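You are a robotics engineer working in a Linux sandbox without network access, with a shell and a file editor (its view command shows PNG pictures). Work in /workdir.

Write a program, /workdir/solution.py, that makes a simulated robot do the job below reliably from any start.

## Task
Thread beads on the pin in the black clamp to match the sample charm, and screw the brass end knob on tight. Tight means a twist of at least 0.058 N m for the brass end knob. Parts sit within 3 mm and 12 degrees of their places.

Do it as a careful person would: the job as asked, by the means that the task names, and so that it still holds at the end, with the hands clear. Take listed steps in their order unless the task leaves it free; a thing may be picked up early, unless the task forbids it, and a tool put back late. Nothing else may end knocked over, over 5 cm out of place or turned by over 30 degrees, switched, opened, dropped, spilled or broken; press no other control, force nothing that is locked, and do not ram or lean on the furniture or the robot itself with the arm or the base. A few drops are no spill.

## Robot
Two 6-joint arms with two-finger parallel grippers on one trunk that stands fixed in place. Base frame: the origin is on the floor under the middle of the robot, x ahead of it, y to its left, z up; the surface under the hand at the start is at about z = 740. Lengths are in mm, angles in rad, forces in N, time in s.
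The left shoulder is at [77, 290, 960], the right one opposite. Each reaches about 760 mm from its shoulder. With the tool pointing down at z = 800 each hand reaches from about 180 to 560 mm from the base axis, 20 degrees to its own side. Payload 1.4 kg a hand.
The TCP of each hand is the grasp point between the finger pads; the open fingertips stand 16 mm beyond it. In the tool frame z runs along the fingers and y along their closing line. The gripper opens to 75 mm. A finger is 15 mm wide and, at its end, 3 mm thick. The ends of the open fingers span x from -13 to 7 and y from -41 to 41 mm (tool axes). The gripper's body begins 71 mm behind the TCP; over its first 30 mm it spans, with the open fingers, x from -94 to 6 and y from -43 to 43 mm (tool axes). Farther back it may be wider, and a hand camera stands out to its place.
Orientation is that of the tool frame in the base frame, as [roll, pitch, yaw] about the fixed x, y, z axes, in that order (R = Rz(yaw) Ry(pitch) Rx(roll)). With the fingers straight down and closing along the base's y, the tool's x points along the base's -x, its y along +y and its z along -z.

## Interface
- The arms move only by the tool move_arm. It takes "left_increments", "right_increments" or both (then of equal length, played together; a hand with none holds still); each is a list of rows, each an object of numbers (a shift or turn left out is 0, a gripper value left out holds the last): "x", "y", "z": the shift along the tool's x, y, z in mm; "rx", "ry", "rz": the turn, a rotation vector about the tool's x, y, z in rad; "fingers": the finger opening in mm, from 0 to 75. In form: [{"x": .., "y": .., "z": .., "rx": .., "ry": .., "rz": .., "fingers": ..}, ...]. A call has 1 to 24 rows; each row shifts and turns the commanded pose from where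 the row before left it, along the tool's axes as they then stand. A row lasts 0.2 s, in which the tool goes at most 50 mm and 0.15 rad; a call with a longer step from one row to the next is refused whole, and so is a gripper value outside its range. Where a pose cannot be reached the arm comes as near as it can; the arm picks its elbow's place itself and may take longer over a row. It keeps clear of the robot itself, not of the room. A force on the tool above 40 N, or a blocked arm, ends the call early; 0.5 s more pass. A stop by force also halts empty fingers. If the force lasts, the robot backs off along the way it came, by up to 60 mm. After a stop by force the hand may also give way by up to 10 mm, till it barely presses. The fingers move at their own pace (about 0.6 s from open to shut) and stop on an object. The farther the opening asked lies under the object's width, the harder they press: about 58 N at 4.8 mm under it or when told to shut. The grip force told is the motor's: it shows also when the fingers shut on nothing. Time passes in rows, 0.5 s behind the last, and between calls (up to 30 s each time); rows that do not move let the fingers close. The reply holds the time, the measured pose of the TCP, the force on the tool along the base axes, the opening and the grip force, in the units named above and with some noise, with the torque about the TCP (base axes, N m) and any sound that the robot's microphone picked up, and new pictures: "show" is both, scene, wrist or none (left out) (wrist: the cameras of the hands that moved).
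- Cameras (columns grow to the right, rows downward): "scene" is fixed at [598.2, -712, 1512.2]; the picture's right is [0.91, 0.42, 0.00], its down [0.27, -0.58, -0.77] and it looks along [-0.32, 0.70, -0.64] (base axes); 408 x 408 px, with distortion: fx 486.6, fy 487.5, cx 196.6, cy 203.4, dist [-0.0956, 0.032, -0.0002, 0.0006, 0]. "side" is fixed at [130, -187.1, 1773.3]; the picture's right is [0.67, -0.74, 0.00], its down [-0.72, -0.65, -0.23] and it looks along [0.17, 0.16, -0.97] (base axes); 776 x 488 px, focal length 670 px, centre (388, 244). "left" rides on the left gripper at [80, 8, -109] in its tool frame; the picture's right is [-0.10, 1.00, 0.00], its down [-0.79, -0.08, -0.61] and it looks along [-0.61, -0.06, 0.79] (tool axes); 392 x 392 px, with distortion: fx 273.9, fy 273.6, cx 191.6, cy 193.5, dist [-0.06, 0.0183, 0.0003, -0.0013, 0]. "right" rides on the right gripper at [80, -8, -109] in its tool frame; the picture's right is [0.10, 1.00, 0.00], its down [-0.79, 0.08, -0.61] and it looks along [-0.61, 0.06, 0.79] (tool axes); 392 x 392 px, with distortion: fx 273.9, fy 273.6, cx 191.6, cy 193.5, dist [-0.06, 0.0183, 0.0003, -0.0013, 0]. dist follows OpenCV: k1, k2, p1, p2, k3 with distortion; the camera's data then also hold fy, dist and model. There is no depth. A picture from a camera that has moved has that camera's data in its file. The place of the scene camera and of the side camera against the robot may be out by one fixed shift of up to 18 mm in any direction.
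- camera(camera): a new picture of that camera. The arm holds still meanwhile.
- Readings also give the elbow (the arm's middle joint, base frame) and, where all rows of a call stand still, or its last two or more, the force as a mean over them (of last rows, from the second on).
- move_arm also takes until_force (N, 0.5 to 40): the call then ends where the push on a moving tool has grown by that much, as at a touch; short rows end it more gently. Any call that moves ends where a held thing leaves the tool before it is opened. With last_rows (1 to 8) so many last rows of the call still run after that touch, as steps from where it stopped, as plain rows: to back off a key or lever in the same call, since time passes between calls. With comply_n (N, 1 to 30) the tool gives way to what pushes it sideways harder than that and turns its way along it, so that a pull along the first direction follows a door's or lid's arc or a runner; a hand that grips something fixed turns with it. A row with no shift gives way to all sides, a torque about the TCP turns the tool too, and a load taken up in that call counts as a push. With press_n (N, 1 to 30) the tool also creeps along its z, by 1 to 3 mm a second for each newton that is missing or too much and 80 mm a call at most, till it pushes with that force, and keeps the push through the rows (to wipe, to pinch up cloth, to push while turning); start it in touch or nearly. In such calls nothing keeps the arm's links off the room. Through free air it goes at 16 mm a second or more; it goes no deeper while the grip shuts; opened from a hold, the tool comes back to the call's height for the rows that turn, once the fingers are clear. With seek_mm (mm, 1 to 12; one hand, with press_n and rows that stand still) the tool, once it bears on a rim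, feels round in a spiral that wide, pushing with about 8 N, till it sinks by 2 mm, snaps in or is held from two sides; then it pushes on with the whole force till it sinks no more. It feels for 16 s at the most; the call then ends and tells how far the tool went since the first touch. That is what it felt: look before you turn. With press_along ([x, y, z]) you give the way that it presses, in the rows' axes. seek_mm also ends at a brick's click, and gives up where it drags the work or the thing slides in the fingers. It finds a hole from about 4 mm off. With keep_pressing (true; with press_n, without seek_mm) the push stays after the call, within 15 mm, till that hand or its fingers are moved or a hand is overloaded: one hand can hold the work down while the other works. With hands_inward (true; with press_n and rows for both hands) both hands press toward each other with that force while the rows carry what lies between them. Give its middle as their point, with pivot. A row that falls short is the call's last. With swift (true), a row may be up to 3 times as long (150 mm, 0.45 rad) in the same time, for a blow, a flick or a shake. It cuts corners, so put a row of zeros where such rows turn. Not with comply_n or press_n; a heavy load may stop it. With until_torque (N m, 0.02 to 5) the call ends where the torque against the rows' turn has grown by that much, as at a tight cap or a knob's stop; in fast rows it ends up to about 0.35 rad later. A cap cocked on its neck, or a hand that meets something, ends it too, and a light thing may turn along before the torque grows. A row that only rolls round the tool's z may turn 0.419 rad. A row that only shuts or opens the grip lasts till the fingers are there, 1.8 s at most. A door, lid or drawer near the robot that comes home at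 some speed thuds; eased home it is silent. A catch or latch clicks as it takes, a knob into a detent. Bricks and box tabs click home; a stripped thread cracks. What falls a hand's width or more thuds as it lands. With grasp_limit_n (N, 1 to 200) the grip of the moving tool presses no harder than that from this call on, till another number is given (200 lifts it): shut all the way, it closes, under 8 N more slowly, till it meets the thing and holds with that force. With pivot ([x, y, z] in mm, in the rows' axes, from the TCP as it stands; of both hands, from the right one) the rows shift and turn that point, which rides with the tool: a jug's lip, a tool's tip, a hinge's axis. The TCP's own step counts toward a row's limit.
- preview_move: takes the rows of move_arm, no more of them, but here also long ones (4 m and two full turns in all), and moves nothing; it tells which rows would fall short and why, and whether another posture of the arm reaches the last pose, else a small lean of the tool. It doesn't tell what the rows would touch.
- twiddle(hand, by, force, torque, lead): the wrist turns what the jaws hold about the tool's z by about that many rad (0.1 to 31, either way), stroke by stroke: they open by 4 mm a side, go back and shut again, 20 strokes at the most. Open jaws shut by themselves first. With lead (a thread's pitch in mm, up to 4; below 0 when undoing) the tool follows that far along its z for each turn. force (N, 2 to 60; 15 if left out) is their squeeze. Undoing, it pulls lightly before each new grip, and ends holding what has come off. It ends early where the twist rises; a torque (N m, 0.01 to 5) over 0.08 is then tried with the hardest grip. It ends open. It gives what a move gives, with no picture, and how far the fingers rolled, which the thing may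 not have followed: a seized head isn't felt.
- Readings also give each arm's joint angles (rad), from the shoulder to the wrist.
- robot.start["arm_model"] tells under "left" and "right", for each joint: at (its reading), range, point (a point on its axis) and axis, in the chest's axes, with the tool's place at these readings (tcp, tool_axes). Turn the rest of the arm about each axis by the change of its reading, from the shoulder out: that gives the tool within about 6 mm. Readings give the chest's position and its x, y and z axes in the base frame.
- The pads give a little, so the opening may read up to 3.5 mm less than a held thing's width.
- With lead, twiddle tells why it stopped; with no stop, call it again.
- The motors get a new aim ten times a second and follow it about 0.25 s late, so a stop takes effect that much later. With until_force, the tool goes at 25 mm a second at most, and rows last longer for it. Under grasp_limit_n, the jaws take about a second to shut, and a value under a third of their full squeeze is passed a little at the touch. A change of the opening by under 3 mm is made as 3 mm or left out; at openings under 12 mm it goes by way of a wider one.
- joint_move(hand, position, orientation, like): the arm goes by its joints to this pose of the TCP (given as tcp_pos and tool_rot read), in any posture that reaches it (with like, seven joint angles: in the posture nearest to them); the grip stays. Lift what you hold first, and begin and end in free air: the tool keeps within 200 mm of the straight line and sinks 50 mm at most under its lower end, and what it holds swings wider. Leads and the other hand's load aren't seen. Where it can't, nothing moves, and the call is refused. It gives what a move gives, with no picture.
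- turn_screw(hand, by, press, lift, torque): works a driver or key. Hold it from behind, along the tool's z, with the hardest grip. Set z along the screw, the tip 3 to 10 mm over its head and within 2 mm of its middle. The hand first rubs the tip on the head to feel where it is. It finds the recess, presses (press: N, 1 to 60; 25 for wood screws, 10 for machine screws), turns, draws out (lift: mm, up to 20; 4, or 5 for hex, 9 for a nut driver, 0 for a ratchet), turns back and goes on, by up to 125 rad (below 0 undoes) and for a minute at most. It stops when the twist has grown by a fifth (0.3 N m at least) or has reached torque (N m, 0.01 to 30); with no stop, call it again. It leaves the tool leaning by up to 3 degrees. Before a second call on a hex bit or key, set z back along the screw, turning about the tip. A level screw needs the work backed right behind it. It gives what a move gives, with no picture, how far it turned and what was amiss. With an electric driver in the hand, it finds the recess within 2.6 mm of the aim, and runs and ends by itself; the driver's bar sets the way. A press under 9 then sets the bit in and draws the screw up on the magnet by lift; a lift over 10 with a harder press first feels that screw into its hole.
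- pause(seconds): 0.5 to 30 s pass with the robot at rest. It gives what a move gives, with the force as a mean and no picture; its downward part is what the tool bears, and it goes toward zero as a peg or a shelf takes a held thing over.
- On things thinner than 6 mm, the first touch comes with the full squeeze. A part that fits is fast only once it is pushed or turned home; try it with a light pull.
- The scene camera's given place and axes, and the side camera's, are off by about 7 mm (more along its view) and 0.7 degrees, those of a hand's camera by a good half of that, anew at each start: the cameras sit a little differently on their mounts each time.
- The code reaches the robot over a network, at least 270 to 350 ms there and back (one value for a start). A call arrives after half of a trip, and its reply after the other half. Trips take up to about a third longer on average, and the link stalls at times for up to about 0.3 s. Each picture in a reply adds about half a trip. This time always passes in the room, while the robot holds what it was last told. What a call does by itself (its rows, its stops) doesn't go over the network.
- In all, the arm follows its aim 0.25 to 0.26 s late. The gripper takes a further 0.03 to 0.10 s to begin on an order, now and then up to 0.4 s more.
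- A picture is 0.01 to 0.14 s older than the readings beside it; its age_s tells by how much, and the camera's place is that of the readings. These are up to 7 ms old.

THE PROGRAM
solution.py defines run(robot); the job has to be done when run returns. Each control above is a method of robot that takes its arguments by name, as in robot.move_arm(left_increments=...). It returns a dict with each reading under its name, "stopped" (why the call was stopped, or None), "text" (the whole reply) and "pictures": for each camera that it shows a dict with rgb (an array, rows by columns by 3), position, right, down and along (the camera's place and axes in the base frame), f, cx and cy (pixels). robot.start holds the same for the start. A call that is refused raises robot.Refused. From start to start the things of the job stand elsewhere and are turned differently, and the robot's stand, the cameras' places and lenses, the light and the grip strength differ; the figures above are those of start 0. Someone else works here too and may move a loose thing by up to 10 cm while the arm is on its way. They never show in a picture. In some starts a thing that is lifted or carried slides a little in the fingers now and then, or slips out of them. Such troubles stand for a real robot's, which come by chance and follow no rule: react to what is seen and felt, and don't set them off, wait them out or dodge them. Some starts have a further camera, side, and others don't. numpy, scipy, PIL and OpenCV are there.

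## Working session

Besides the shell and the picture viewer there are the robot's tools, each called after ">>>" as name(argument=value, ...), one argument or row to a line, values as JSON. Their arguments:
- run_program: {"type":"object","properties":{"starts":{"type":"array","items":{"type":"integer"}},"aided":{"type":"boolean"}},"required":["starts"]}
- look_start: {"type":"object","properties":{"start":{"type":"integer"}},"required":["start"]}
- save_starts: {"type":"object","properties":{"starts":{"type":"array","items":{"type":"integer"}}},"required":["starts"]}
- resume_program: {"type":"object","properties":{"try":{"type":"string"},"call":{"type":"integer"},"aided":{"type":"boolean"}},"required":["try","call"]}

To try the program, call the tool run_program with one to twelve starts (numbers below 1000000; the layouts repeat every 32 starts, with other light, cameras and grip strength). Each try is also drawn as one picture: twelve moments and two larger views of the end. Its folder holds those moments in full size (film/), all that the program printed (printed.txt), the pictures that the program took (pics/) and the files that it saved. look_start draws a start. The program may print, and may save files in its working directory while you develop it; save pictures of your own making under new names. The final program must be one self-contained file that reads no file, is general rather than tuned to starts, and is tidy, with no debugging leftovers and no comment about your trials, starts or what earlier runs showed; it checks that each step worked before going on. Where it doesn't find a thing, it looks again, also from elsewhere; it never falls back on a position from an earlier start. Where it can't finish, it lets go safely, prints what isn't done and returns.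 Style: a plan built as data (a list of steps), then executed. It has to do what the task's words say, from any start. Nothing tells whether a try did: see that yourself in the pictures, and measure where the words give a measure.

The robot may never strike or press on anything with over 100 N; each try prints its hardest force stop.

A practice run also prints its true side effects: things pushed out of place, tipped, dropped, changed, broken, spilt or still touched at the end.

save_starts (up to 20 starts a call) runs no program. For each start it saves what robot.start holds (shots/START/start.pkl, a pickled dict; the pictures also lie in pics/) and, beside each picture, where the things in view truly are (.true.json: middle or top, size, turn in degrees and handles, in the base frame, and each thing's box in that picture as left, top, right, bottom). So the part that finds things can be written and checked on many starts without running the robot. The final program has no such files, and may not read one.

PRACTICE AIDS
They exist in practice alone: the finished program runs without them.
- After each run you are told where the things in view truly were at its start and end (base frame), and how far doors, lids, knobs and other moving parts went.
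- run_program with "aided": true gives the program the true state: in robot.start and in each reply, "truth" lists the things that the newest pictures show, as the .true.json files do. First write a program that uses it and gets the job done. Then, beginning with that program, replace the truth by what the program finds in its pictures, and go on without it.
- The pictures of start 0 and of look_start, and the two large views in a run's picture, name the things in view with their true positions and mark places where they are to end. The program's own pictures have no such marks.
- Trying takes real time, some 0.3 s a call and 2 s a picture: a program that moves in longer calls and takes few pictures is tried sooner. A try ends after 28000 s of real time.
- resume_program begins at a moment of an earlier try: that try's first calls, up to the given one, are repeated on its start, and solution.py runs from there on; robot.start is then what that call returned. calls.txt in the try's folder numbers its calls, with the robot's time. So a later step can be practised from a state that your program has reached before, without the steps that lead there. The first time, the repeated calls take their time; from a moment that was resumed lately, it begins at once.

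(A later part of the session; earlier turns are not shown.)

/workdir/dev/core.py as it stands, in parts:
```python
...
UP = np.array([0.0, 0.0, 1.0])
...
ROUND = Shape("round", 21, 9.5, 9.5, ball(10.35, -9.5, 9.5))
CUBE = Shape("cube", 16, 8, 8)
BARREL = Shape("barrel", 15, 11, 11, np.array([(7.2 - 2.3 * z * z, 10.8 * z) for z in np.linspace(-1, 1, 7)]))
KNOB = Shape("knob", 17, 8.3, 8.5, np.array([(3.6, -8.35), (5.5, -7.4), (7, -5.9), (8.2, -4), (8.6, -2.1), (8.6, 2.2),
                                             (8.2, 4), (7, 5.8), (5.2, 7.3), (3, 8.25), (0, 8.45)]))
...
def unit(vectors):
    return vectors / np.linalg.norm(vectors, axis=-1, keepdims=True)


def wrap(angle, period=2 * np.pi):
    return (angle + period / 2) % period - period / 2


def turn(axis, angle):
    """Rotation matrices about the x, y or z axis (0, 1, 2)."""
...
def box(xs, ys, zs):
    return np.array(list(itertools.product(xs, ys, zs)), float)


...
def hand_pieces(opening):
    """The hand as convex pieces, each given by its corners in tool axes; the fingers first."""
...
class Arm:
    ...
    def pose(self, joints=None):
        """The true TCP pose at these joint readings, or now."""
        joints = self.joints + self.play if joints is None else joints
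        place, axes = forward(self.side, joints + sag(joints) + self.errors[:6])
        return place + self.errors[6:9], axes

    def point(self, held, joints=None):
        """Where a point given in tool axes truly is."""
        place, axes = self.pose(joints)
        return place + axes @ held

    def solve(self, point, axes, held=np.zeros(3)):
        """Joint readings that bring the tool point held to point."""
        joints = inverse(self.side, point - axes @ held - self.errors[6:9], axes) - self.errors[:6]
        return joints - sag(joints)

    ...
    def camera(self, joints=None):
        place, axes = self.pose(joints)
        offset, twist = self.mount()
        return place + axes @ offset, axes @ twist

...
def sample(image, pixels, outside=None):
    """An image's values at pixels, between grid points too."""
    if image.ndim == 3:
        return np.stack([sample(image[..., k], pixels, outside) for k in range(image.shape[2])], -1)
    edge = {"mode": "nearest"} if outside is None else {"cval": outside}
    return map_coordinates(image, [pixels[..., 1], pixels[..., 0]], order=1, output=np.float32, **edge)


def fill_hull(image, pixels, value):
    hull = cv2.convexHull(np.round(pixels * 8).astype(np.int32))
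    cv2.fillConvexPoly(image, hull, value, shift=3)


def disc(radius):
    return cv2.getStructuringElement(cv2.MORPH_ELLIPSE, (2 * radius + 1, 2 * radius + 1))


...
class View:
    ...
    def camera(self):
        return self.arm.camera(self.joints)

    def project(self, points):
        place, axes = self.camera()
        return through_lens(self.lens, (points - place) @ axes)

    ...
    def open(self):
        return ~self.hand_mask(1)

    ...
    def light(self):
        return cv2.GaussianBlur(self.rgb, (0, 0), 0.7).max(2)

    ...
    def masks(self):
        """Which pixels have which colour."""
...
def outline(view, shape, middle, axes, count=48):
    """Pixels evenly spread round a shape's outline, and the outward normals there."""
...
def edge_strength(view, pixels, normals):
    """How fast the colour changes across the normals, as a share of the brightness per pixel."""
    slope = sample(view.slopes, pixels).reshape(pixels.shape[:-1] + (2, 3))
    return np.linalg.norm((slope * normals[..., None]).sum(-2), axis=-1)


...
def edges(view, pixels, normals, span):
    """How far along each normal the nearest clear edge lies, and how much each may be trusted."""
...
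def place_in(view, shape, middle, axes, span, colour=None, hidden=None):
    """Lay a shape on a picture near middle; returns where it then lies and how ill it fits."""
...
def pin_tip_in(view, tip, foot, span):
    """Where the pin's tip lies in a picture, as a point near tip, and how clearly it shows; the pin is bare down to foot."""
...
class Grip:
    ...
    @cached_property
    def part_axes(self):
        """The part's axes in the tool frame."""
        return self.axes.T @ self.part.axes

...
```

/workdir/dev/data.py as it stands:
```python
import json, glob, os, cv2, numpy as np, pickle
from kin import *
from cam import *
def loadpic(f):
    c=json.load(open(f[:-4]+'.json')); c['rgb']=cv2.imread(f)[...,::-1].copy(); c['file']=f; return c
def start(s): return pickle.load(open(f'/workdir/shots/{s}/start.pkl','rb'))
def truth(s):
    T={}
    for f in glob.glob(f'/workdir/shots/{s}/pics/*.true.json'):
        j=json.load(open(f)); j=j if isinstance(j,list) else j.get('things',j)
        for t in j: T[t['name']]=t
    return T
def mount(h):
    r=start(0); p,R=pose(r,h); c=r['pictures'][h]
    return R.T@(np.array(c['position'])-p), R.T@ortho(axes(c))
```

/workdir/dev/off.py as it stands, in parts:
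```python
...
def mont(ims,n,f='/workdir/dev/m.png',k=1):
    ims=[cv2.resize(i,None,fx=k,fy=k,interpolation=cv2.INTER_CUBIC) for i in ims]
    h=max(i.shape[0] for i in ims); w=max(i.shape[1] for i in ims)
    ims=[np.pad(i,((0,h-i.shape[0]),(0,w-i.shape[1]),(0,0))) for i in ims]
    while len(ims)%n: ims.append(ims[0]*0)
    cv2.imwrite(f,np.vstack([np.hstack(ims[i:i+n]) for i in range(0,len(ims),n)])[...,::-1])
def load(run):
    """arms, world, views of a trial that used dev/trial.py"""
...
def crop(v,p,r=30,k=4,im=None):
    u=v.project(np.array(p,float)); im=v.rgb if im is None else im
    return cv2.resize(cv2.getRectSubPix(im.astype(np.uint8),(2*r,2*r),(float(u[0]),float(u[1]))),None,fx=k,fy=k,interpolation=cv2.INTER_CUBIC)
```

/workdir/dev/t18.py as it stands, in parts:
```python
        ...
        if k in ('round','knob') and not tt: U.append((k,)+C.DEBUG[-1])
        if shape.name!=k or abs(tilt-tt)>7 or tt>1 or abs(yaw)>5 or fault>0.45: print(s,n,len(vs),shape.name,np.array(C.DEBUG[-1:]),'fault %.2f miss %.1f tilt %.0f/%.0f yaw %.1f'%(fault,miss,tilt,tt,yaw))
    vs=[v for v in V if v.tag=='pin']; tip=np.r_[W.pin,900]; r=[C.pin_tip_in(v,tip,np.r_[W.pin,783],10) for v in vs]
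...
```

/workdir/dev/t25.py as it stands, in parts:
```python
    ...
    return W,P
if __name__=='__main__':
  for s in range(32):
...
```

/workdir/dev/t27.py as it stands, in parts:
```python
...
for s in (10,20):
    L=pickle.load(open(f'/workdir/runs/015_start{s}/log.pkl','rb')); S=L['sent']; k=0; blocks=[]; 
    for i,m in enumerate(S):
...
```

>>> run_program(
  starts=[10,20],
)

```text
start 10: the program ran to its end; ended at 516 s after 295 calls; force stops 0; side effects: none; picture: runs/016_start10/film.png
truly, at the start (base frame, mm): red round bead middle [533.0, -207.0, 749.0], turned -143.0 degrees; cream cube bead middle [577.0, 276.0, 748.0], turned 108.0 degrees; teal barrel bead middle [359.0, -194.0, 759.0], turned -170.0 degrees; yellow round bead middle [278.0, 212.0, 749.0], turned 19.0 degrees; blue cube bead middle [401.0, 55.0, 748.0], turned 6.0 degrees; cream round bead middle [335.0, -59.0, 749.0], turned -50.0 degrees; brass end knob middle [529.0, -100.0, 748.0], turned -153.0 degrees; blue barrel bead middle [379.0, -144.0, 759.0], turned -102.0 degrees; dark bead board middle [375.0, -168.0, 747.0], turned -102.0 degrees; charm pin middle [465.0, 20.0, 826.0], turned -90.0 degrees; red cube bead middle [387.0, 161.0, 756.0], turned -90.0 degrees; pale bead board middle [435.0, 185.0, 747.0], turned -90.0 degrees; teal round bead middle [435.0, 161.0, 757.0], turned -90.0 degrees; sample charm middle [589.0, -30.0, 825.0], turned -115.0 degrees; bearing cap middle [495.0, -442.0, 754.0], turned -90.0 degrees
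truly, at the end (base frame, mm): red round bead middle [533.0, -207.0, 749.0], turned -143.0 degrees; cream cube bead middle [577.0, 276.0, 748.0], turned 108.0 degrees; teal barrel bead middle [359.0, -194.0, 759.0], turned -170.0 degrees; yellow round bead middle [278.0, 212.0, 749.0], turned 19.0 degrees; blue cube bead middle [401.0, 55.0, 748.0], turned 6.0 degrees; cream round bead middle [335.0, -59.0, 749.0], turned -50.0 degrees; brass end knob middle [529.0, -100.0, 748.0], turned -153.0 degrees; charm pin middle [465.0, 20.0, 826.0], turned -90.0 degrees; teal round bead middle [435.0, 161.0, 757.0], turned -90.0 degrees; red cube bead middle [387.0, 161.0, 756.0], turned -90.0 degrees; sample charm middle [589.0, -30.0, 825.0], turned -115.0 degrees; pale bead board middle [435.0, 185.0, 747.0], turned -90.0 degrees; blue barrel bead middle [379.0, -144.0, 759.0], turned -102.0 degrees; dark bead board middle [375.0, -168.0, 747.0], turned -102.0 degrees; bearing cap middle [495.0, -442.0, 754.0], turned -90.0 degrees; bearing cap middle [495.0, -487.0, 754.0], turned -90.0 degrees

start 20: the program ran to its end; ended at 498 s after 295 calls; force stops 0; side effects: none; picture: runs/016_start20/film.png
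truly, at the start (base frame, mm): red round bead middle [555.0, -9.0, 749.0], turned 166.0 degrees; cream cube bead middle [281.0, 122.0, 748.0], turned -85.0 degrees; teal barrel bead middle [335.0, 134.0, 751.0], turned 2.0 degrees; yellow round bead middle [239.0, 222.0, 749.0], turned 168.0 degrees; blue cube bead middle [361.0, 23.0, 748.0], turned 4.0 degrees; cream round bead middle [603.0, -107.0, 749.0], turned -56.0 degrees; brass end knob middle [439.0, -210.0, 748.0], turned -148.0 degrees; charm pin middle [415.0, 70.0, 826.0], turned -90.0 degrees; blue barrel bead middle [385.0, -71.0, 759.0], turned -90.0 degrees; dark bead board middle [385.0, -95.0, 747.0], turned -90.0 degrees; red cube bead middle [337.0, 211.0, 756.0], turned -90.0 degrees; teal round bead middle [385.0, 211.0, 757.0], turned -90.0 degrees; pale bead board middle [385.0, 235.0, 747.0], turned -90.0 degrees; sample charm middle [530.0, 146.0, 825.0], turned -95.0 degrees; bearing cap middle [445.0, -392.0, 754.0], turned -90.0 degrees; bearing cap middle [445.0, -437.0, 754.0], turned -90.0 degrees
truly, at the end (base frame, mm): red round bead middle [555.0, -9.0, 749.0], turned 166.0 degrees; cream cube bead middle [281.0, 122.0, 748.0], turned -85.0 degrees; teal barrel bead middle [335.0, 134.0, 751.0], turned 2.0 degrees; yellow round bead middle [239.0, 222.0, 749.0], turned 168.0 degrees; blue cube bead middle [361.0, 23.0, 748.0], turned 4.0 degrees; cream round bead middle [603.0, -107.0, 749.0], turned -56.0 degrees; brass end knob middle [439.0, -210.0, 748.0], turned -148.0 degrees; charm pin middle [415.0, 70.0, 826.0], turned -90.0 degrees; sample charm middle [530.0, 146.0, 825.0], turned -95.0 degrees; blue barrel bead middle [385.0, -71.0, 759.0], turned -90.0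 degrees; teal round bead middle [385.0, 211.0, 757.0], turned -90.0 degrees; red cube bead middle [337.0, 211.0, 756.0], turned -90.0 degrees; dark bead board middle [385.0, -95.0, 747.0], turned -90.0 degrees; pale bead board middle [385.0, 235.0, 747.0], turned -90.0 degrees; bearing cap middle [445.0, -392.0, 754.0], turned -90.0 degrees; bearing cap middle [445.0, -437.0, 754.0], turned -90.0 degrees
```

```bash
cd /workdir/dev; cat > t30.py <<'E'
from off import *
for s in (10,20):
    S=pickle.load(open(f'/workdir/runs/016_start{s}/log.pkl','rb'))['sent']
    for j in (0,2,3,4,5):
        f=lambda x:' '.join('%.2f'%v for v in np.degrees(x))
        b=[m for m in S if m['tag']==f'ramp{j}']; print(s,'j',j+1,'ramp',f([m['after'][j]-m['before'][j] for m in b[1:]]))
        b=[m for m in S if m['tag']==f'pulse{j}']; print('     pulse',f([m['after'][j]-m['before'][j] for m in b[1:]]))
        b=[m for m in S if m['tag']==f'dither{j}']; print('     dither',f([m['after'][j]-m['command'][j] for m in b]),' again',f([m['after'][j]-m['command'][j] for m in S if m['tag']==f'again{j}']))
E
python t30.py
```

```text
10 j 1 ramp 0.01 0.04 0.00 0.06 0.01 0.17 0.01 0.02 0.22 0.02 0.16 0.22 0.04 -0.03 -0.05 -0.03 -0.08 -0.08 -0.06 -0.02 -0.02 -0.03 -0.07 -0.19 -0.25 -0.07
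     pulse 0.04 0.05 -0.03 0.03 0.03 -0.08 -0.01 0.01 0.00 0.00 -0.03 0.00 0.06 0.00
     dither 0.02 0.22 0.27 0.25 -0.24 -0.07 0.18 0.12  again -0.30 -0.32 -0.38 -0.19 -0.28 -0.44 -0.38 -0.28
10 j 3 ramp 0.06 0.05 0.11 -0.23 0.06 0.08 0.49 0.31 0.06 0.60 0.58 0.03 0.00 -0.82 -0.08 -0.07 0.18 -0.10 -0.42 -0.07 -0.18 -0.13 -0.07 -0.05 -0.63 -0.08
     pulse 0.01 -0.06 -0.03 0.16 -0.24 0.14 -0.28 -0.40 -0.08 -0.11 -0.57 -0.24 -0.75 -0.66
     dither 0.29 0.52 -0.18 0.15 -0.07 0.07 0.03 0.05  again -0.83 -1.43 -0.95 -0.36 -0.68 -0.94 -0.06 -0.65
10 j 4 ramp -0.02 0.02 -0.01 0.18 -0.07 -0.02 -0.02 -0.02 -0.02 0.80 0.00 -0.01 -0.01 0.01 -0.02 0.01 0.02 -0.08 0.11 -0.08 0.01 -0.50 -0.04 0.00 -0.13 -0.03
     pulse -0.02 0.02 0.21 -0.22 0.21 0.01 0.11 0.01 -0.01 -0.01 0.03 -0.20 0.22 -0.26
     dither 0.46 -0.12 0.08 0.49 0.22 0.07 0.08 0.41  again -1.00 -0.78 -0.86 -0.81 -0.18 -0.41 -0.88 -0.62
10 j 5 ramp 0.06 -0.00 0.00 0.00 0.13 0.00 0.00 -0.02 0.02 0.32 0.12 0.00 -0.00 -0.15 -0.00 -0.12 0.00 0.00 0.00 0.00 -0.05 -0.03 -0.10 0.02 -0.00 -0.03
     pulse -0.00 -0.00 -0.00 -0.00 0.01 -0.02 -0.03 -0.10 -0.03 -0.14 -0.01 -0.23 -0.30 -0.28
     dither -0.48 -0.70 -0.34 0.02 -0.34 -0.02 -0.27 -0.00  again -1.52 -1.33 -1.13 -1.23 -1.25 -1.51 -1.29 -1.10
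10 j 6 ramp 0.11 -0.01 0.01 -0.01 0.14 -0.01 0.00 -0.01 0.24 0.14 -0.01 0.16 0.38 -0.01 -0.02 0.00 -0.10 0.00 0.04 0.01 -0.04 -0.28 -0.01 0.00 -0.30 0.07
     pulse -0.01 -0.01 -0.01 0.06 0.07 0.11 0.24 0.04 0.00 0.00 -0.01 -0.09 -0.08 -0.23
     dither 0.41 -0.06 0.31 -0.12 0.30 0.35 0.03 0.06  again -1.00 -1.04 -0.83 -0.91 -0.80 -0.89 -0.82 -1.08
20 j 1 ramp 0.09 0.02 0.00 0.03 0.04 0.21 0.09 0.03 0.16 0.02 0.18 0.03 0.13 -0.04 -0.01 -0.05 -0.08 -0.06 -0.06 -0.02 -0.02 -0.03 -0.01 -0.18 -0.12 -0.16
     pulse 0.02 0.02 0.04 -0.04 0.00 0.02 0.00 -0.02 -0.00 -0.02 0.01 -0.02 0.00 -0.03
     dither -0.01 0.31 0.25 0.20 -0.32 0.00 0.18 0.08  again -0.22 -0.27 -0.24 -0.38 -0.29 -0.30 -0.34 -0.44
20 j 3 ramp 0.23 -0.13 0.28 0.81 0.03 0.01 -0.11 0.03 0.02 0.55 -0.16 0.08 0.06 -0.12 0.11 -0.09 -0.11 -0.08 0.01 -0.03 -0.41 -0.63 -0.05 -0.08 -0.05 0.25
     pulse 0.50 0.57 0.60 0.49 0.67 0.19 0.75 0.02 -0.01 0.04 0.00 -0.01 0.03 -0.05
     dither 0.78 0.15 0.47 0.57 -0.02 0.97 0.82 0.15  again -0.59 -0.37 -0.39 -0.51 -0.05 -0.36 -0.14 0.31
20 j 4 ramp 0.08 0.00 -0.01 -0.02 -0.07 0.00 -0.03 0.49 -0.02 0.00 -0.02 0.48 0.00 0.04 -0.09 0.01 0.01 0.00 -0.13 0.00 -0.02 0.04 0.02 -0.62 -0.14 0.00
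     pulse 0.04 -0.11 0.16 -0.04 -0.03 -0.05 -0.07 -0.20 -0.12 -0.22 -0.24 -0.16 -0.19 -0.38
     dither -0.61 -0.40 -0.23 -0.08 -0.21 -0.16 -0.17 0.25  again -0.94 -1.22 -1.13 -1.68 -1.43 -1.70 -1.12 -1.81
20 j 5 ramp -0.06 -0.00 0.17 -0.00 -0.01 0.00 0.10 -0.00 0.03 0.00 0.30 -0.02 -0.00 -0.10 0.00 -0.15 0.00 0.00 0.03 0.00 -0.03 0.00 0.00 -0.00 -0.00 -0.40
     pulse -0.00 0.14 0.02 0.00 -0.01 0.00 -0.03 0.06 -0.01 -0.21 -0.18 -0.22 -0.31 -0.40
     dither -0.44 -0.55 -0.23 0.09 -0.48 -0.03 -0.25 -0.29  again -1.34 -1.25 -1.29 -1.30 -1.20 -1.42 -1.17 -1.37
20 j 6 ramp 0.02 0.01 0.08 -0.12 0.01 -0.01 0.00 0.40 0.11 -0.05 0.00 0.00 0.36 -0.11 -0.01 -0.01 0.00 -0.02 0.00 0.00 -0.39 -0.08 0.00 -0.04 -0.49 0.03
     pulse 0.03 -0.08 -0.01 -0.01 0.04 -0.05 0.13 -0.34 -0.24 -0.28 -0.22 -0.41 -0.57 -0.58
     dither -0.82 -0.52 -0.19 -0.57 -0.16 -0.18 -0.50 -0.42  again -1.16 -1.19 -1.09 -1.31 -1.06 -1.25 -1.24 -1.23
```

```bash
cd /workdir/dev; cat > t31.py <<'E'
from off import *
import sys
A,W,V,L=load(sys.argv[1]); ims=[]
for n,h in L['held'].items():
    vs=[v for v in V if v.tag=='watch '+n][:-1]; arm=vs[0].arm; mid=arm.point(h['held'],h['joints']); row=[]
    for v in vs:
        im=crop(v,mid-[0,0,6],r=32 if v.arm is not arm else 48,k=3 if v.arm is not arm else 2)[::-1,::-1].copy()
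        r=C.unit(mid-v.camera()[0]); r0=C.unit(mid-vs[0].camera()[0]); az=np.degrees(C.wrap(np.arctan2(r[1],r[0])-np.arctan2(r0[1],r0[0])))
        cv2.putText(im,'%.0f/%.0f'%(abs(az),-np.degrees(np.arcsin(r[2]))),(2,12),0,.45,(255,0,255),1); row.append(im)
    ims+=row+[row[0]*0]*(9-len(row))
mont(ims,9)
E
python t31.py 015_start10
```

```text
(no output)
```

View /workdir/dev/m.png

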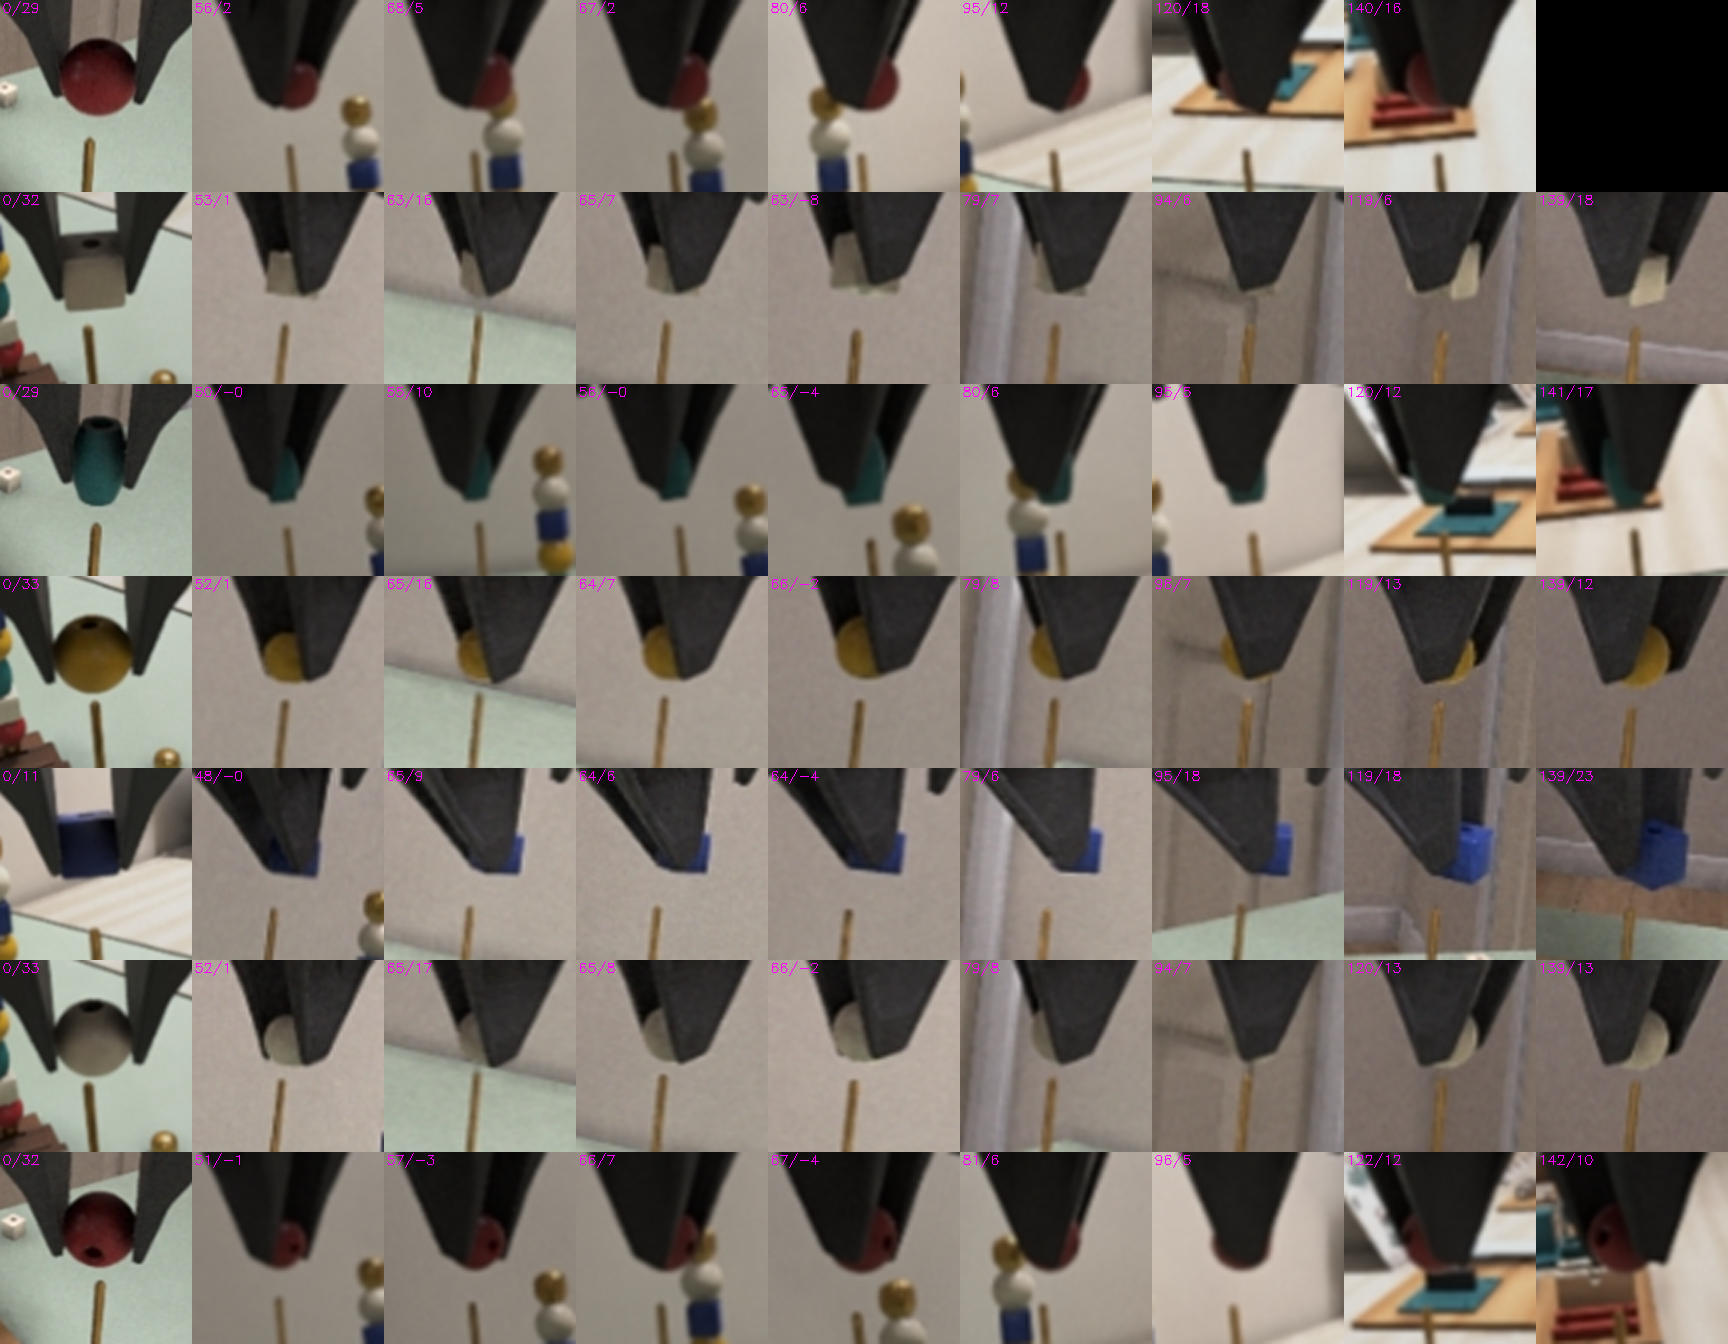

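```bash
cd /workdir/dev; python t31.py 015_start20; python - <<'E'
import cv2
a=cv2.imread('m.png'); cv2.imwrite('m.png',cv2.resize(a,None,fx=.8,fy=.8,interpolation=cv2.INTER_AREA))
E
```

```text
(no output)
```

View /workdir/dev/m.png

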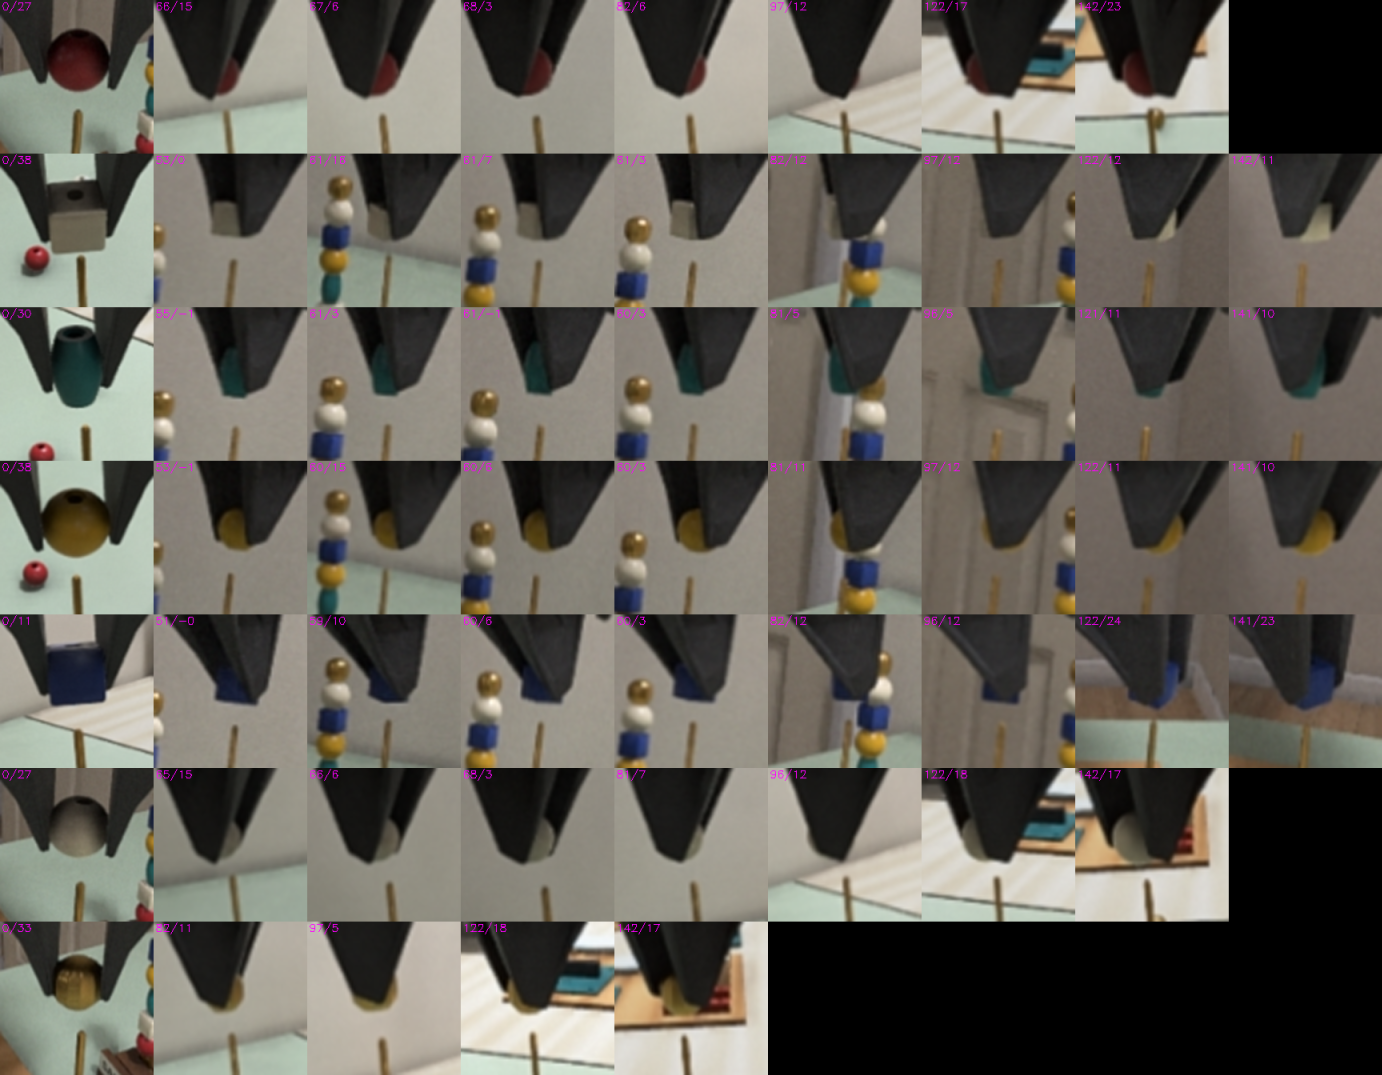

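```bash
cd /workdir/dev; cat > t32.py <<'E'
from off import *
import sys
from core import *
SH=dict(round=ROUND,barrel=BARREL,knob=KNOB,cube=CUBE)
def depth(side,shape,colour,middle,axes,way,hand,opening,mode=0):
    pixels,normals=outline(side,shape,middle,axes,64)
    place,tool=hand
    near=max(hand_pieces(round(opening))[:2],key=lambda p:(tool@p.mean(0))@(side.camera()[0]-middle))
    mask=np.zeros(side.light.shape,np.uint8); fill_hull(mask,side.project(place+near@tool.T),1)
    shown=sample(cv2.dilate(mask,disc(2)),pixels)<0.5
    pixels,normals=pixels[shown],normals[shown]
    steps=box(np.arange(-7,7.01,0.1),np.arange(-1.5,1.51,0.25),[0])[:,:2]
    shifts=side.project(middle+steps@np.array([way,UP]))-side.project(middle)
    moved=pixels+shifts[:,None]
    st=edge_strength(side,moved,normals); sc=st/(st+(0.1 if mode else 0.05))
    inside,outside=(sample(side.masks[colour],moved+k*normals) for k in(-1.5,2.5))
    dark=sample(side.masks['black'],moved-1.5*normals)
    if colour=='cream': sc=sc*(1-dark)
    else: sc=sc*(0.3+0.7*inside)*(1-0.5*outside)+0.1*(inside-outside)
    total=sc.sum(1)/(len(pixels)+4)-0.02*steps[:,1]**2-0.0005*steps[:,0]**2
    i=total.argmax(); return steps[i],total[i],moved[i],shown.mean()
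if __name__=='__main__':
  ims=[]
  for s in (3,10,20):
    A,W,V,L=load(f'015_start{s}')
    for n,h in L['held'].items():
        if h['colour']=='red' and 'knob' in n: continue
        vs=[v for v in V if v.tag=='watch '+n]; own=vs[-1]; arm=own.arm; place,tool=arm.pose(own.joints); shape=SH[h['shape']]; axes=tool@h['part_axes']
        mid,f=place_in(own,shape,place+tool@h['held'],axes,8,h['colour']); tip=np.r_[W.pin,900]; foot=np.r_[W.pin,783]
        ot,oc=pin_tip_in(own,tip,foot,8); way=unit(ot-own.camera()[0]); out=[]; row=[]
        for v in vs[1:-1]:
            stp,sc=pin_tip_in(v,tip,foot,8); sh=stp-ot
            r=unit(mid-v.camera()[0]); az=abs(np.degrees(wrap(np.arctan2(r[1],r[0])-np.arctan2(way[1],way[0]))))
            st,score,px,frac=depth(v,shape,h['colour'],mid+sh,axes,way,(place+sh,tool),h['opening'])
            out.append('%3.0f:%5.1f %4.1f %.2f%s'%(az,st[0],st[1],score,'!' if sc<0.6 else ' '))
        print(s,n[:10].ljust(10),'%.2f %.1f'%(f,oc),'|'.join(out))
E
python t32.py
```

```text
3 red round  0.11 1.1  76:  2.2  1.2 0.75 | 75:  1.7  1.0 0.78 | 75:  2.2  1.2 0.75 | 83:  2.3  1.0 0.75 | 98:  2.0  0.8 0.62 |123: -3.2  0.0 0.11 |144:  0.4  0.8 0.74 
3 cream cube 0.16 1.1  57:  2.7  1.0 0.58 | 75:  4.3  0.5 0.55 | 75:  3.9  1.0 0.60 | 75:  3.5  1.0 0.65 | 82:  4.5  1.0 0.55 | 99:  3.3  1.0 0.51 |123:  2.8  0.5 0.63 |142:  3.5  0.0 0.68 
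3 teal barre 0.10 1.0  75:  4.6  1.5 0.48 | 75:  4.3  1.5 0.41 | 75:  2.6  1.5 0.50 | 83:  4.0  1.5 0.47 | 97:  2.5  1.5 0.36 |122:  0.9  1.5 0.46 |144:  1.6  1.0 0.70 
3 yellow rou 0.09 1.1  75:  2.1  0.8 0.76 | 75:  2.1  1.2 0.75 | 75:  2.1  1.2 0.72 | 82:  2.3  0.8 0.75 | 97:  2.6  1.5 0.50 |122:  0.2  1.0 0.50 |142:  1.2  1.0 0.78 
3 blue cube  0.06 1.1  77:  3.2  1.5 0.41 | 76:  3.1  1.2 0.40 | 76:  3.5  1.5 0.38 | 86:  3.6  1.5 0.38 | 98:  2.1  1.5 0.25 |124: -0.5  0.2 0.19 |143: -1.1  0.0 0.56 
10 red round  0.07 1.1  57: -2.4  1.5 0.68 | 68: -1.3  1.5 0.71 | 68: -1.6  1.5 0.66 | 81: -1.1  1.5 0.69 | 96: -0.8  1.0 0.56 |121:  0.3  0.0 0.19 |141:  1.2 -0.2 0.54 
10 cream cube 0.11 1.1  52: -0.9  0.2 0.65 | 62: -2.7  0.0 0.57 | 64: -0.4  0.8 0.59 | 62: -0.9  0.8 0.64 | 78: -0.3  0.5 0.50 | 92: -2.4  1.0 0.46 |118: -0.4  0.0 0.57 |137: -0.2  0.2 0.64 
10 teal barre 0.11 1.1  50: -0.0  0.8 0.75 | 55:  1.4  1.0 0.73 | 56:  1.1  1.2 0.68 | 65:  0.7  1.2 0.72 | 80:  2.3  1.5 0.59 | 95:  0.8  1.5 0.45 |120: -1.1  0.8 0.55 |141:  0.1  0.2 0.67 
10 yellow rou 0.09 1.0  52: -2.1  0.0 0.82 | 65: -1.8 -0.2 0.77 | 64: -1.6  0.0 0.79 | 65: -1.7  0.5 0.80 | 79: -1.2  0.0 0.75 | 95: -1.8  0.5 0.63 |118: -1.7  1.0 0.64 |138: -1.0  0.0 0.82 
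10 blue cube  0.45 1.2  48:  5.2  1.5 0.38 | 64:  2.9  0.2 0.18 | 63:  3.5  0.2 0.17 | 63:  1.7  1.0 0.26 | 78:  4.5  0.8 0.27 | 94:  3.9  0.2 0.38 |117:  4.6 -0.2 0.76 |137:  4.5  0.0 0.81 
10 cream roun 0.10 1.2  51: -2.5 -0.2 0.66 | 63: -3.0 -0.2 0.54 | 64: -2.4  0.0 0.62 | 64: -2.9 -0.5 0.63 | 78: -1.8  0.2 0.55 | 92:  1.8  0.5 0.38 |119: -1.5 -0.2 0.57 |137: -1.5  0.2 0.65 
20 red round  0.08 1.1  66:  4.7  1.5 0.48 | 66:  3.1  1.5 0.61 | 68:  2.8  1.5 0.63 | 81:  4.0  1.5 0.53 | 96: -0.0  0.0 -0.00 |121:  0.7  0.2 0.57 |141:  1.5  0.0 0.77 
20 cream cube 0.15 1.2  53: -2.9 -0.2 0.64 | 61: -1.9  0.0 0.59 | 61: -2.1  0.2 0.62 | 61: -2.3  0.0 0.63 | 82: -4.4  0.2 0.39!| 97: -2.1  0.5 0.39 |122: -1.8  0.2 0.54 |142: -1.8  0.0 0.62 
20 teal barre 0.28 1.1  56: -2.5  0.8 0.76 | 62: -2.4  0.5 0.76 | 62: -2.2  1.0 0.77 | 61: -2.6  0.8 0.75 | 83: -3.5  1.0 0.61 | 98: -2.2  0.5 0.61 |122: -2.9  0.5 0.47 |142: -1.5  0.8 0.74 
20 yellow rou 0.10 1.1  53:  0.9  0.5 0.81 | 60:  0.5  0.5 0.78 | 60:  0.1  0.8 0.77 | 60:  0.3  0.5 0.78 | 81:  1.9 -1.5 0.34!| 96:  0.7  0.8 0.16 |121:  0.3  0.0 0.63 |141:  0.8  0.0 0.80 
20 blue cube  0.14 1.3  51:  1.1  1.2 0.70 | 59:  2.5  1.0 0.74 | 59:  1.9  1.5 0.70 | 59:  2.2  1.5 0.72 | 82:  2.4  1.0 0.56 | 96:  1.1  1.5 0.44 |122:  0.1  0.0 0.75 |141:  0.5  0.2 0.79 
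20 cream roun 0.14 1.1  64: -0.8  0.5 0.63 | 65:  1.4  0.0 0.62 | 67: -1.2  0.0 0.62 | 80:  3.6  0.5 0.56 | 95: -0.0  0.0 -0.00 |120:  2.2  0.0 0.53 |141:  2.4  0.5 0.65 
20 brass end  0.10 1.3  81:  4.5  1.0 0.54 | 96:  2.4  1.5 0.52 |121:  1.3  1.0 0.56 |141:  0.7 -0.5 0.73 
```

```bash
cd /workdir/dev; python - <<'E'
s=open('t32.py').read()
s=s.replace("    i=total.argmax(); return steps[i],total[i],moved[i],shown.mean()","""    i=total.argmax(); st=steps[i].copy(); G=(side.project(middle+np.array([way,UP]))-side.project(middle))
    for span in (1.5,1.0):
        px=pixels+st@G; off,trust=edges(side,px,normals,span); D=normals@G.T; off=off+D@st
        if colour=='cream': trust=trust*(1-sample(side.masks['black'],px-2*normals))
        else: trust=trust*sample(side.masks[colour],px-2.5*normals)*(1-0.8*sample(side.masks['black'],px+2*normals))
        for _ in range(4):
            w=D.T*trust/(1+((off-D@st)/(0.3*span))**2); N=w@D+np.diag([0.01,0.3]); st=np.linalg.solve(N,w@off)
    return st,0.3*np.sqrt(np.linalg.inv(N)[0,0]),pixels+st@G,shown.mean()""")
open('t32.py','w').write(s)
E
python t32.py
```

```text
3 red round  0.11 1.1  76:  1.9  0.8 0.15 | 75:  1.8  0.8 0.15 | 75:  1.8  0.6 0.14 | 83:  1.9  0.4 0.13 | 98:  1.6  0.4 0.25 |123:  0.0  0.0 3.00 |144:  2.1  1.3 0.21 
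3 cream cube 0.16 1.1  57:  3.6  2.0 0.21 | 75:  5.0  0.9 0.15 | 75:  4.2  1.9 0.14 | 75:  3.8  1.6 0.11 | 82:  5.8  2.3 0.19 | 99:  3.2  1.3 0.16 |123:  3.0  1.1 0.18 |142:  3.6  0.4 0.20 
3 teal barre 0.10 1.0  75:  4.3  0.5 0.21 | 75:  3.3  2.0 0.15 | 75:  3.3  1.9 0.12 | 83:  3.2  1.5 0.13 | 97:  2.6  0.7 0.30 |122:  0.6  0.5 0.47 |144:  2.9  1.1 0.24 
3 yellow rou 0.09 1.1  75:  1.9  0.9 0.16 | 75:  1.7  0.9 0.13 | 75:  1.6  1.0 0.12 | 82:  1.9  0.9 0.13 | 97:  2.5  0.7 0.46 |122:  0.7  0.7 0.32 |142:  2.2  1.7 0.17 
3 blue cube  0.06 1.1  77:  2.0  0.6 0.15 | 76:  1.8 -0.0 0.14 | 76:  2.1 -0.0 0.14 | 86:  3.0  0.6 0.18 | 98:  1.4  0.2 0.23 |124:  0.0  0.0 3.00 |143:  0.4  0.4 0.33 
10 red round  0.07 1.1  57: -2.4  1.2 0.17 | 68: -1.9  1.3 0.13 | 68: -1.7  1.7 0.14 | 81: -1.8  1.0 0.12 | 96: -1.5  0.5 0.27 |121:  0.0  0.0 3.00 |141:  1.4 -0.5 0.26 
10 cream cube 0.11 1.1  52: -0.6  0.6 0.22 | 62: -2.0 -0.0 0.34 | 64: -0.3  1.1 0.17 | 62: -0.8  0.6 0.13 | 78:  0.6  0.9 0.18 | 92: -2.8  0.9 0.28 |118: -0.6 -0.3 0.15 |137: -0.3  0.1 0.17 
10 teal barre 0.11 1.1  50: -0.1 -0.1 0.19 | 55:  0.9  0.2 0.20 | 56:  0.3  0.1 0.18 | 65:  0.6  0.3 0.13 | 80:  1.3  0.6 0.15 | 95:  1.0  0.7 0.16 |120:  0.3  0.8 0.26 |141:  1.4  0.2 0.22 
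10 yellow rou 0.09 1.0  52: -2.3 -0.3 0.20 | 65: -2.1 -0.5 0.16 | 64: -2.0 -0.3 0.14 | 65: -1.8  0.4 0.13 | 79: -1.6  0.0 0.14 | 95: -1.9  0.6 0.23 |118: -1.7 -0.0 0.27 |138: -1.5 -0.5 0.15 
10 blue cube  0.45 1.2  48:  1.8 -0.0 0.44 | 64:  0.0  0.0 3.00 | 63:  0.0  0.0 3.00 | 63:  1.0 -0.1 1.35 | 78:  4.5  0.3 0.56 | 94:  4.1  0.2 0.51 |117:  4.7 -0.6 0.12 |137:  4.9 -0.2 0.13 
10 cream roun 0.10 1.2  51: -2.5 -0.4 0.18 | 63: -2.3 -0.7 0.20 | 64: -2.6 -0.4 0.16 | 64: -3.0 -0.6 0.16 | 78: -1.7  0.3 0.18 | 92:  3.8  0.3 0.75 |119: -2.0 -0.7 0.21 |137: -1.3  0.3 0.17 
20 red round  0.08 1.1  66:  3.5  2.3 0.19 | 66:  2.9  1.5 0.16 | 68:  2.6  1.2 0.14 | 81:  3.1  1.2 0.17 | 96:  0.0  0.0 3.00 |121:  2.3  0.4 0.29 |141:  2.8  0.5 0.18 
20 cream cube 0.15 1.2  53: -2.3  0.2 0.29 | 61: -1.7 -0.2 0.22 | 61: -1.6  0.4 0.22 | 61: -1.7  0.5 0.22 | 82: -4.1 -0.3 0.21!| 97: -2.8  0.2 0.54 |122: -1.8 -0.1 0.23 |142: -2.0 -0.4 0.21 
20 teal barre 0.28 1.1  56: -2.8 -0.0 0.18 | 62: -2.4  0.1 0.17 | 62: -2.5  0.4 0.15 | 61: -2.5  0.2 0.16 | 83: -3.0  0.9 0.14 | 98: -2.2  0.3 0.23 |122: -2.7  0.1 0.32 |142: -1.7  0.5 0.18 
20 yellow rou 0.10 1.1  53:  1.3  0.9 0.19 | 60:  1.1  0.7 0.21 | 60:  0.9  1.0 0.21 | 60:  1.1  0.7 0.20 | 81: -0.8  0.1 0.72!| 96:  0.9  0.0 2.36 |121:  0.5  0.2 0.31 |141:  1.3  0.6 0.20 
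20 blue cube  0.14 1.3  51:  0.6  0.6 0.20 | 59:  0.8  0.6 0.18 | 59:  0.9  0.9 0.17 | 59:  0.7  0.6 0.17 | 82:  1.7  0.9 0.18 | 96:  0.7  1.0 0.19 |122:  0.3 -0.5 0.17 |141:  1.0  0.0 0.21 
20 cream roun 0.14 1.1  64: -0.8  1.4 0.26 | 65: -0.2  0.0 0.22 | 67: -0.7  0.1 0.20 | 80:  3.4  0.8 0.24 | 95:  0.0  0.0 3.00 |120:  2.2  0.2 0.22 |141:  3.0  1.4 0.16 
20 brass end  0.10 1.3  81:  2.6  0.9 0.22 | 96:  2.2  0.8 0.17 |121:  1.4 -0.0 0.44 |141:  1.3 -0.3 0.19 
```

```bash
cd /workdir/dev; cat > t33.py <<'E'
from off import *
for s in (3,10,20):
    A,W,V,L=load(f'015_start{s}'); by={a.name:a for a in A}
    for n in ['red round bead','cream cube bead','teal barrel bead','yellow round bead','blue cube bead','cream round bead']:
        S=[m for m in L['sent'] if m['tag']=='pick '+n]; vs=[v for v in V if v.tag=='pick '+n]; arm=vs[0].arm; S=[m for m in S if m['arm']==arm.name]
        t=vs[0].meta['truth'][n]; held=np.array([2,0,9.5]); R=arm.pose(S[-2]['after'])[1]; yaw=np.arctan2(-R[0,1],R[1,1]); T=C.turn(2,yaw).T
        print(s,n[:10],arm.name[0],'pitch %.0f'%np.degrees(np.arcsin(-R[2,0])),' '.join('[%.1f %.1f %.1f]'%tuple(T@(arm.point(held,m['after'])-t['centre'])) for m in S[-9:] if abs(arm.point(held,m['after'])[2]-t['centre'][2])<45), vs[-1].meta['truth'][n]['tilt'])
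E
python t33.py
```

```text
3 red round  r pitch 20 [-3.1 1.1 12.4] [1.4 -2.2 2.2] [-0.2 -1.7 0.3] [-0.0 -1.7 0.3] [-0.9 -2.9 0.3] [-0.9 -2.9 0.3] [0.6 -2.4 36.6] 3
3 cream cube r pitch 32 [-0.3 -0.5 4.9] [-2.2 0.2 4.4] [-2.3 0.8 4.1] [-2.2 0.6 4.4] [-0.1 1.6 4.6] [-0.2 1.4 4.8] [-4.4 -1.0 33.4] 2
3 teal barre r pitch 24 [-3.9 -1.7 32.0] [-4.8 -0.3 11.6] [0.0 -2.9 2.9] [-0.9 -2.2 0.5] [-0.6 -2.0 0.8] [-1.4 -2.8 0.5] [-3.1 -1.3 32.4] 1
3 yellow rou r pitch 24 [-5.4 0.5 32.3] [-1.1 -1.3 14.9] [2.4 -1.0 4.3] [1.1 -1.3 2.5] [0.2 -0.9 1.0] [0.4 -0.5 1.2] [-0.2 0.6 35.5] 1
3 blue cube  r pitch 20 [-5.0 -0.1 3.1] [4.0 -2.3 4.5] [1.5 -0.7 3.9] [-1.4 0.3 3.1] [-1.2 -0.7 3.1] [-1.5 -0.8 3.0] [-4.9 -1.4 32.9] 1
3 cream roun r pitch 32 [4.4 0.0 9.9] [8.8 -1.3 1.4] [7.9 -2.3 1.1] [6.6 -1.1 -0.2] [6.6 -1.5 -0.4] [6.2 -1.9 -0.8] [6.5 -1.5 -0.8] [6.6 -1.1 -0.4] [7.6 -1.3 0.8] 0
10 red round  r pitch 28 [-2.7 3.6 24.6] [-0.6 2.6 11.1] [2.1 1.8 0.6] [1.7 1.3 0.2] [-0.3 1.7 -3.5] [0.5 2.2 -3.0] [-2.8 5.1 26.0] 5
10 cream cube l pitch 24 [-1.1 -2.9 14.6] [0.9 -0.6 3.7] [1.4 -1.2 3.3] [-0.5 -4.1 -4.4] [-0.2 -3.9 -3.9] [-0.5 -3.7 -3.9] [-2.9 -5.4 25.0] 0
10 teal barre r pitch 28 [-5.6 6.1 -1.0] [-1.7 3.3 0.3] [-2.8 3.4 -1.3] [-2.8 2.2 -0.7] [-1.1 3.4 -0.3] [-1.2 3.4 -0.4] [-1.3 2.7 34.2] 1
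10 yellow rou l pitch 24 [-1.7 0.5 0.9] [-1.9 1.1 0.9] [-1.3 -0.5 0.9] [-1.3 -0.7 0.5] [-1.5 -0.2 0.6] [-1.2 -0.8 0.6] [3.9 1.0 37.8] 2
10 blue cube  l pitch 44 [-8.7 -5.3 -1.3] [-8.7 -5.1 -1.3] [-8.7 -6.1 -1.4] [-8.8 -5.6 -1.5] [-8.7 -5.1 -1.4] [-8.0 -5.2 -0.9] [-10.7 -5.9 28.7] 1
10 cream roun l pitch 24 [-5.9 0.4 27.8] [-3.3 -0.6 13.4] [-3.2 -0.8 1.2] [-4.0 -1.4 -0.7] [-5.2 -2.4 -0.3] [-4.8 -2.2 -0.2] [-3.5 -1.9 30.6] 1
20 red round  r pitch 27 [0.9 4.7 4.0] [-0.5 6.6 -1.4] [-1.5 7.6 -4.2] [-1.2 6.6 -3.1] [-1.1 7.0 -3.0] [-1.4 6.5 -3.1] [-4.2 6.0 22.8] 1
20 cream cube l pitch 16 [0.3 2.0 2.3] [-2.9 0.6 0.2] [-2.8 0.4 0.4] [-2.8 -0.8 0.6] [-2.8 -1.3 0.6] [-2.7 -0.2 0.7] [-2.7 0.6 36.1] 1
20 teal barre l pitch 24 [0.1 1.0 0.7] [-1.1 -1.6 -1.0] [-1.0 -1.6 -0.8] [-0.9 -1.7 -0.8] [-0.6 -2.0 -0.8] [-0.5 -1.1 -0.7] [0.5 -0.0 35.1] 0
20 yellow rou l pitch 16 [-7.6 1.8 33.4] [-7.7 2.2 13.2] [-5.3 2.3 0.6] [-2.8 2.6 0.9] [-2.8 2.7 0.9] [-1.9 4.0 38.4] 1
20 blue cube  l pitch 43 [-1.8 -1.3 1.3] [-1.8 -0.7 1.3] [-3.6 -0.7 0.6] [-2.4 -1.8 1.4] [-2.1 -0.3 1.3] [-2.1 -0.5 1.4] [-2.2 0.1 33.7] 1
20 cream roun r pitch 27 [-0.5 6.1 1.3] [0.3 6.5 -2.2] [-0.1 6.3 -1.8] [-2.0 7.4 -3.9] [-0.8 7.8 -3.8] [-0.5 7.9 -4.0] [-5.3 9.6 21.6] 6
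```

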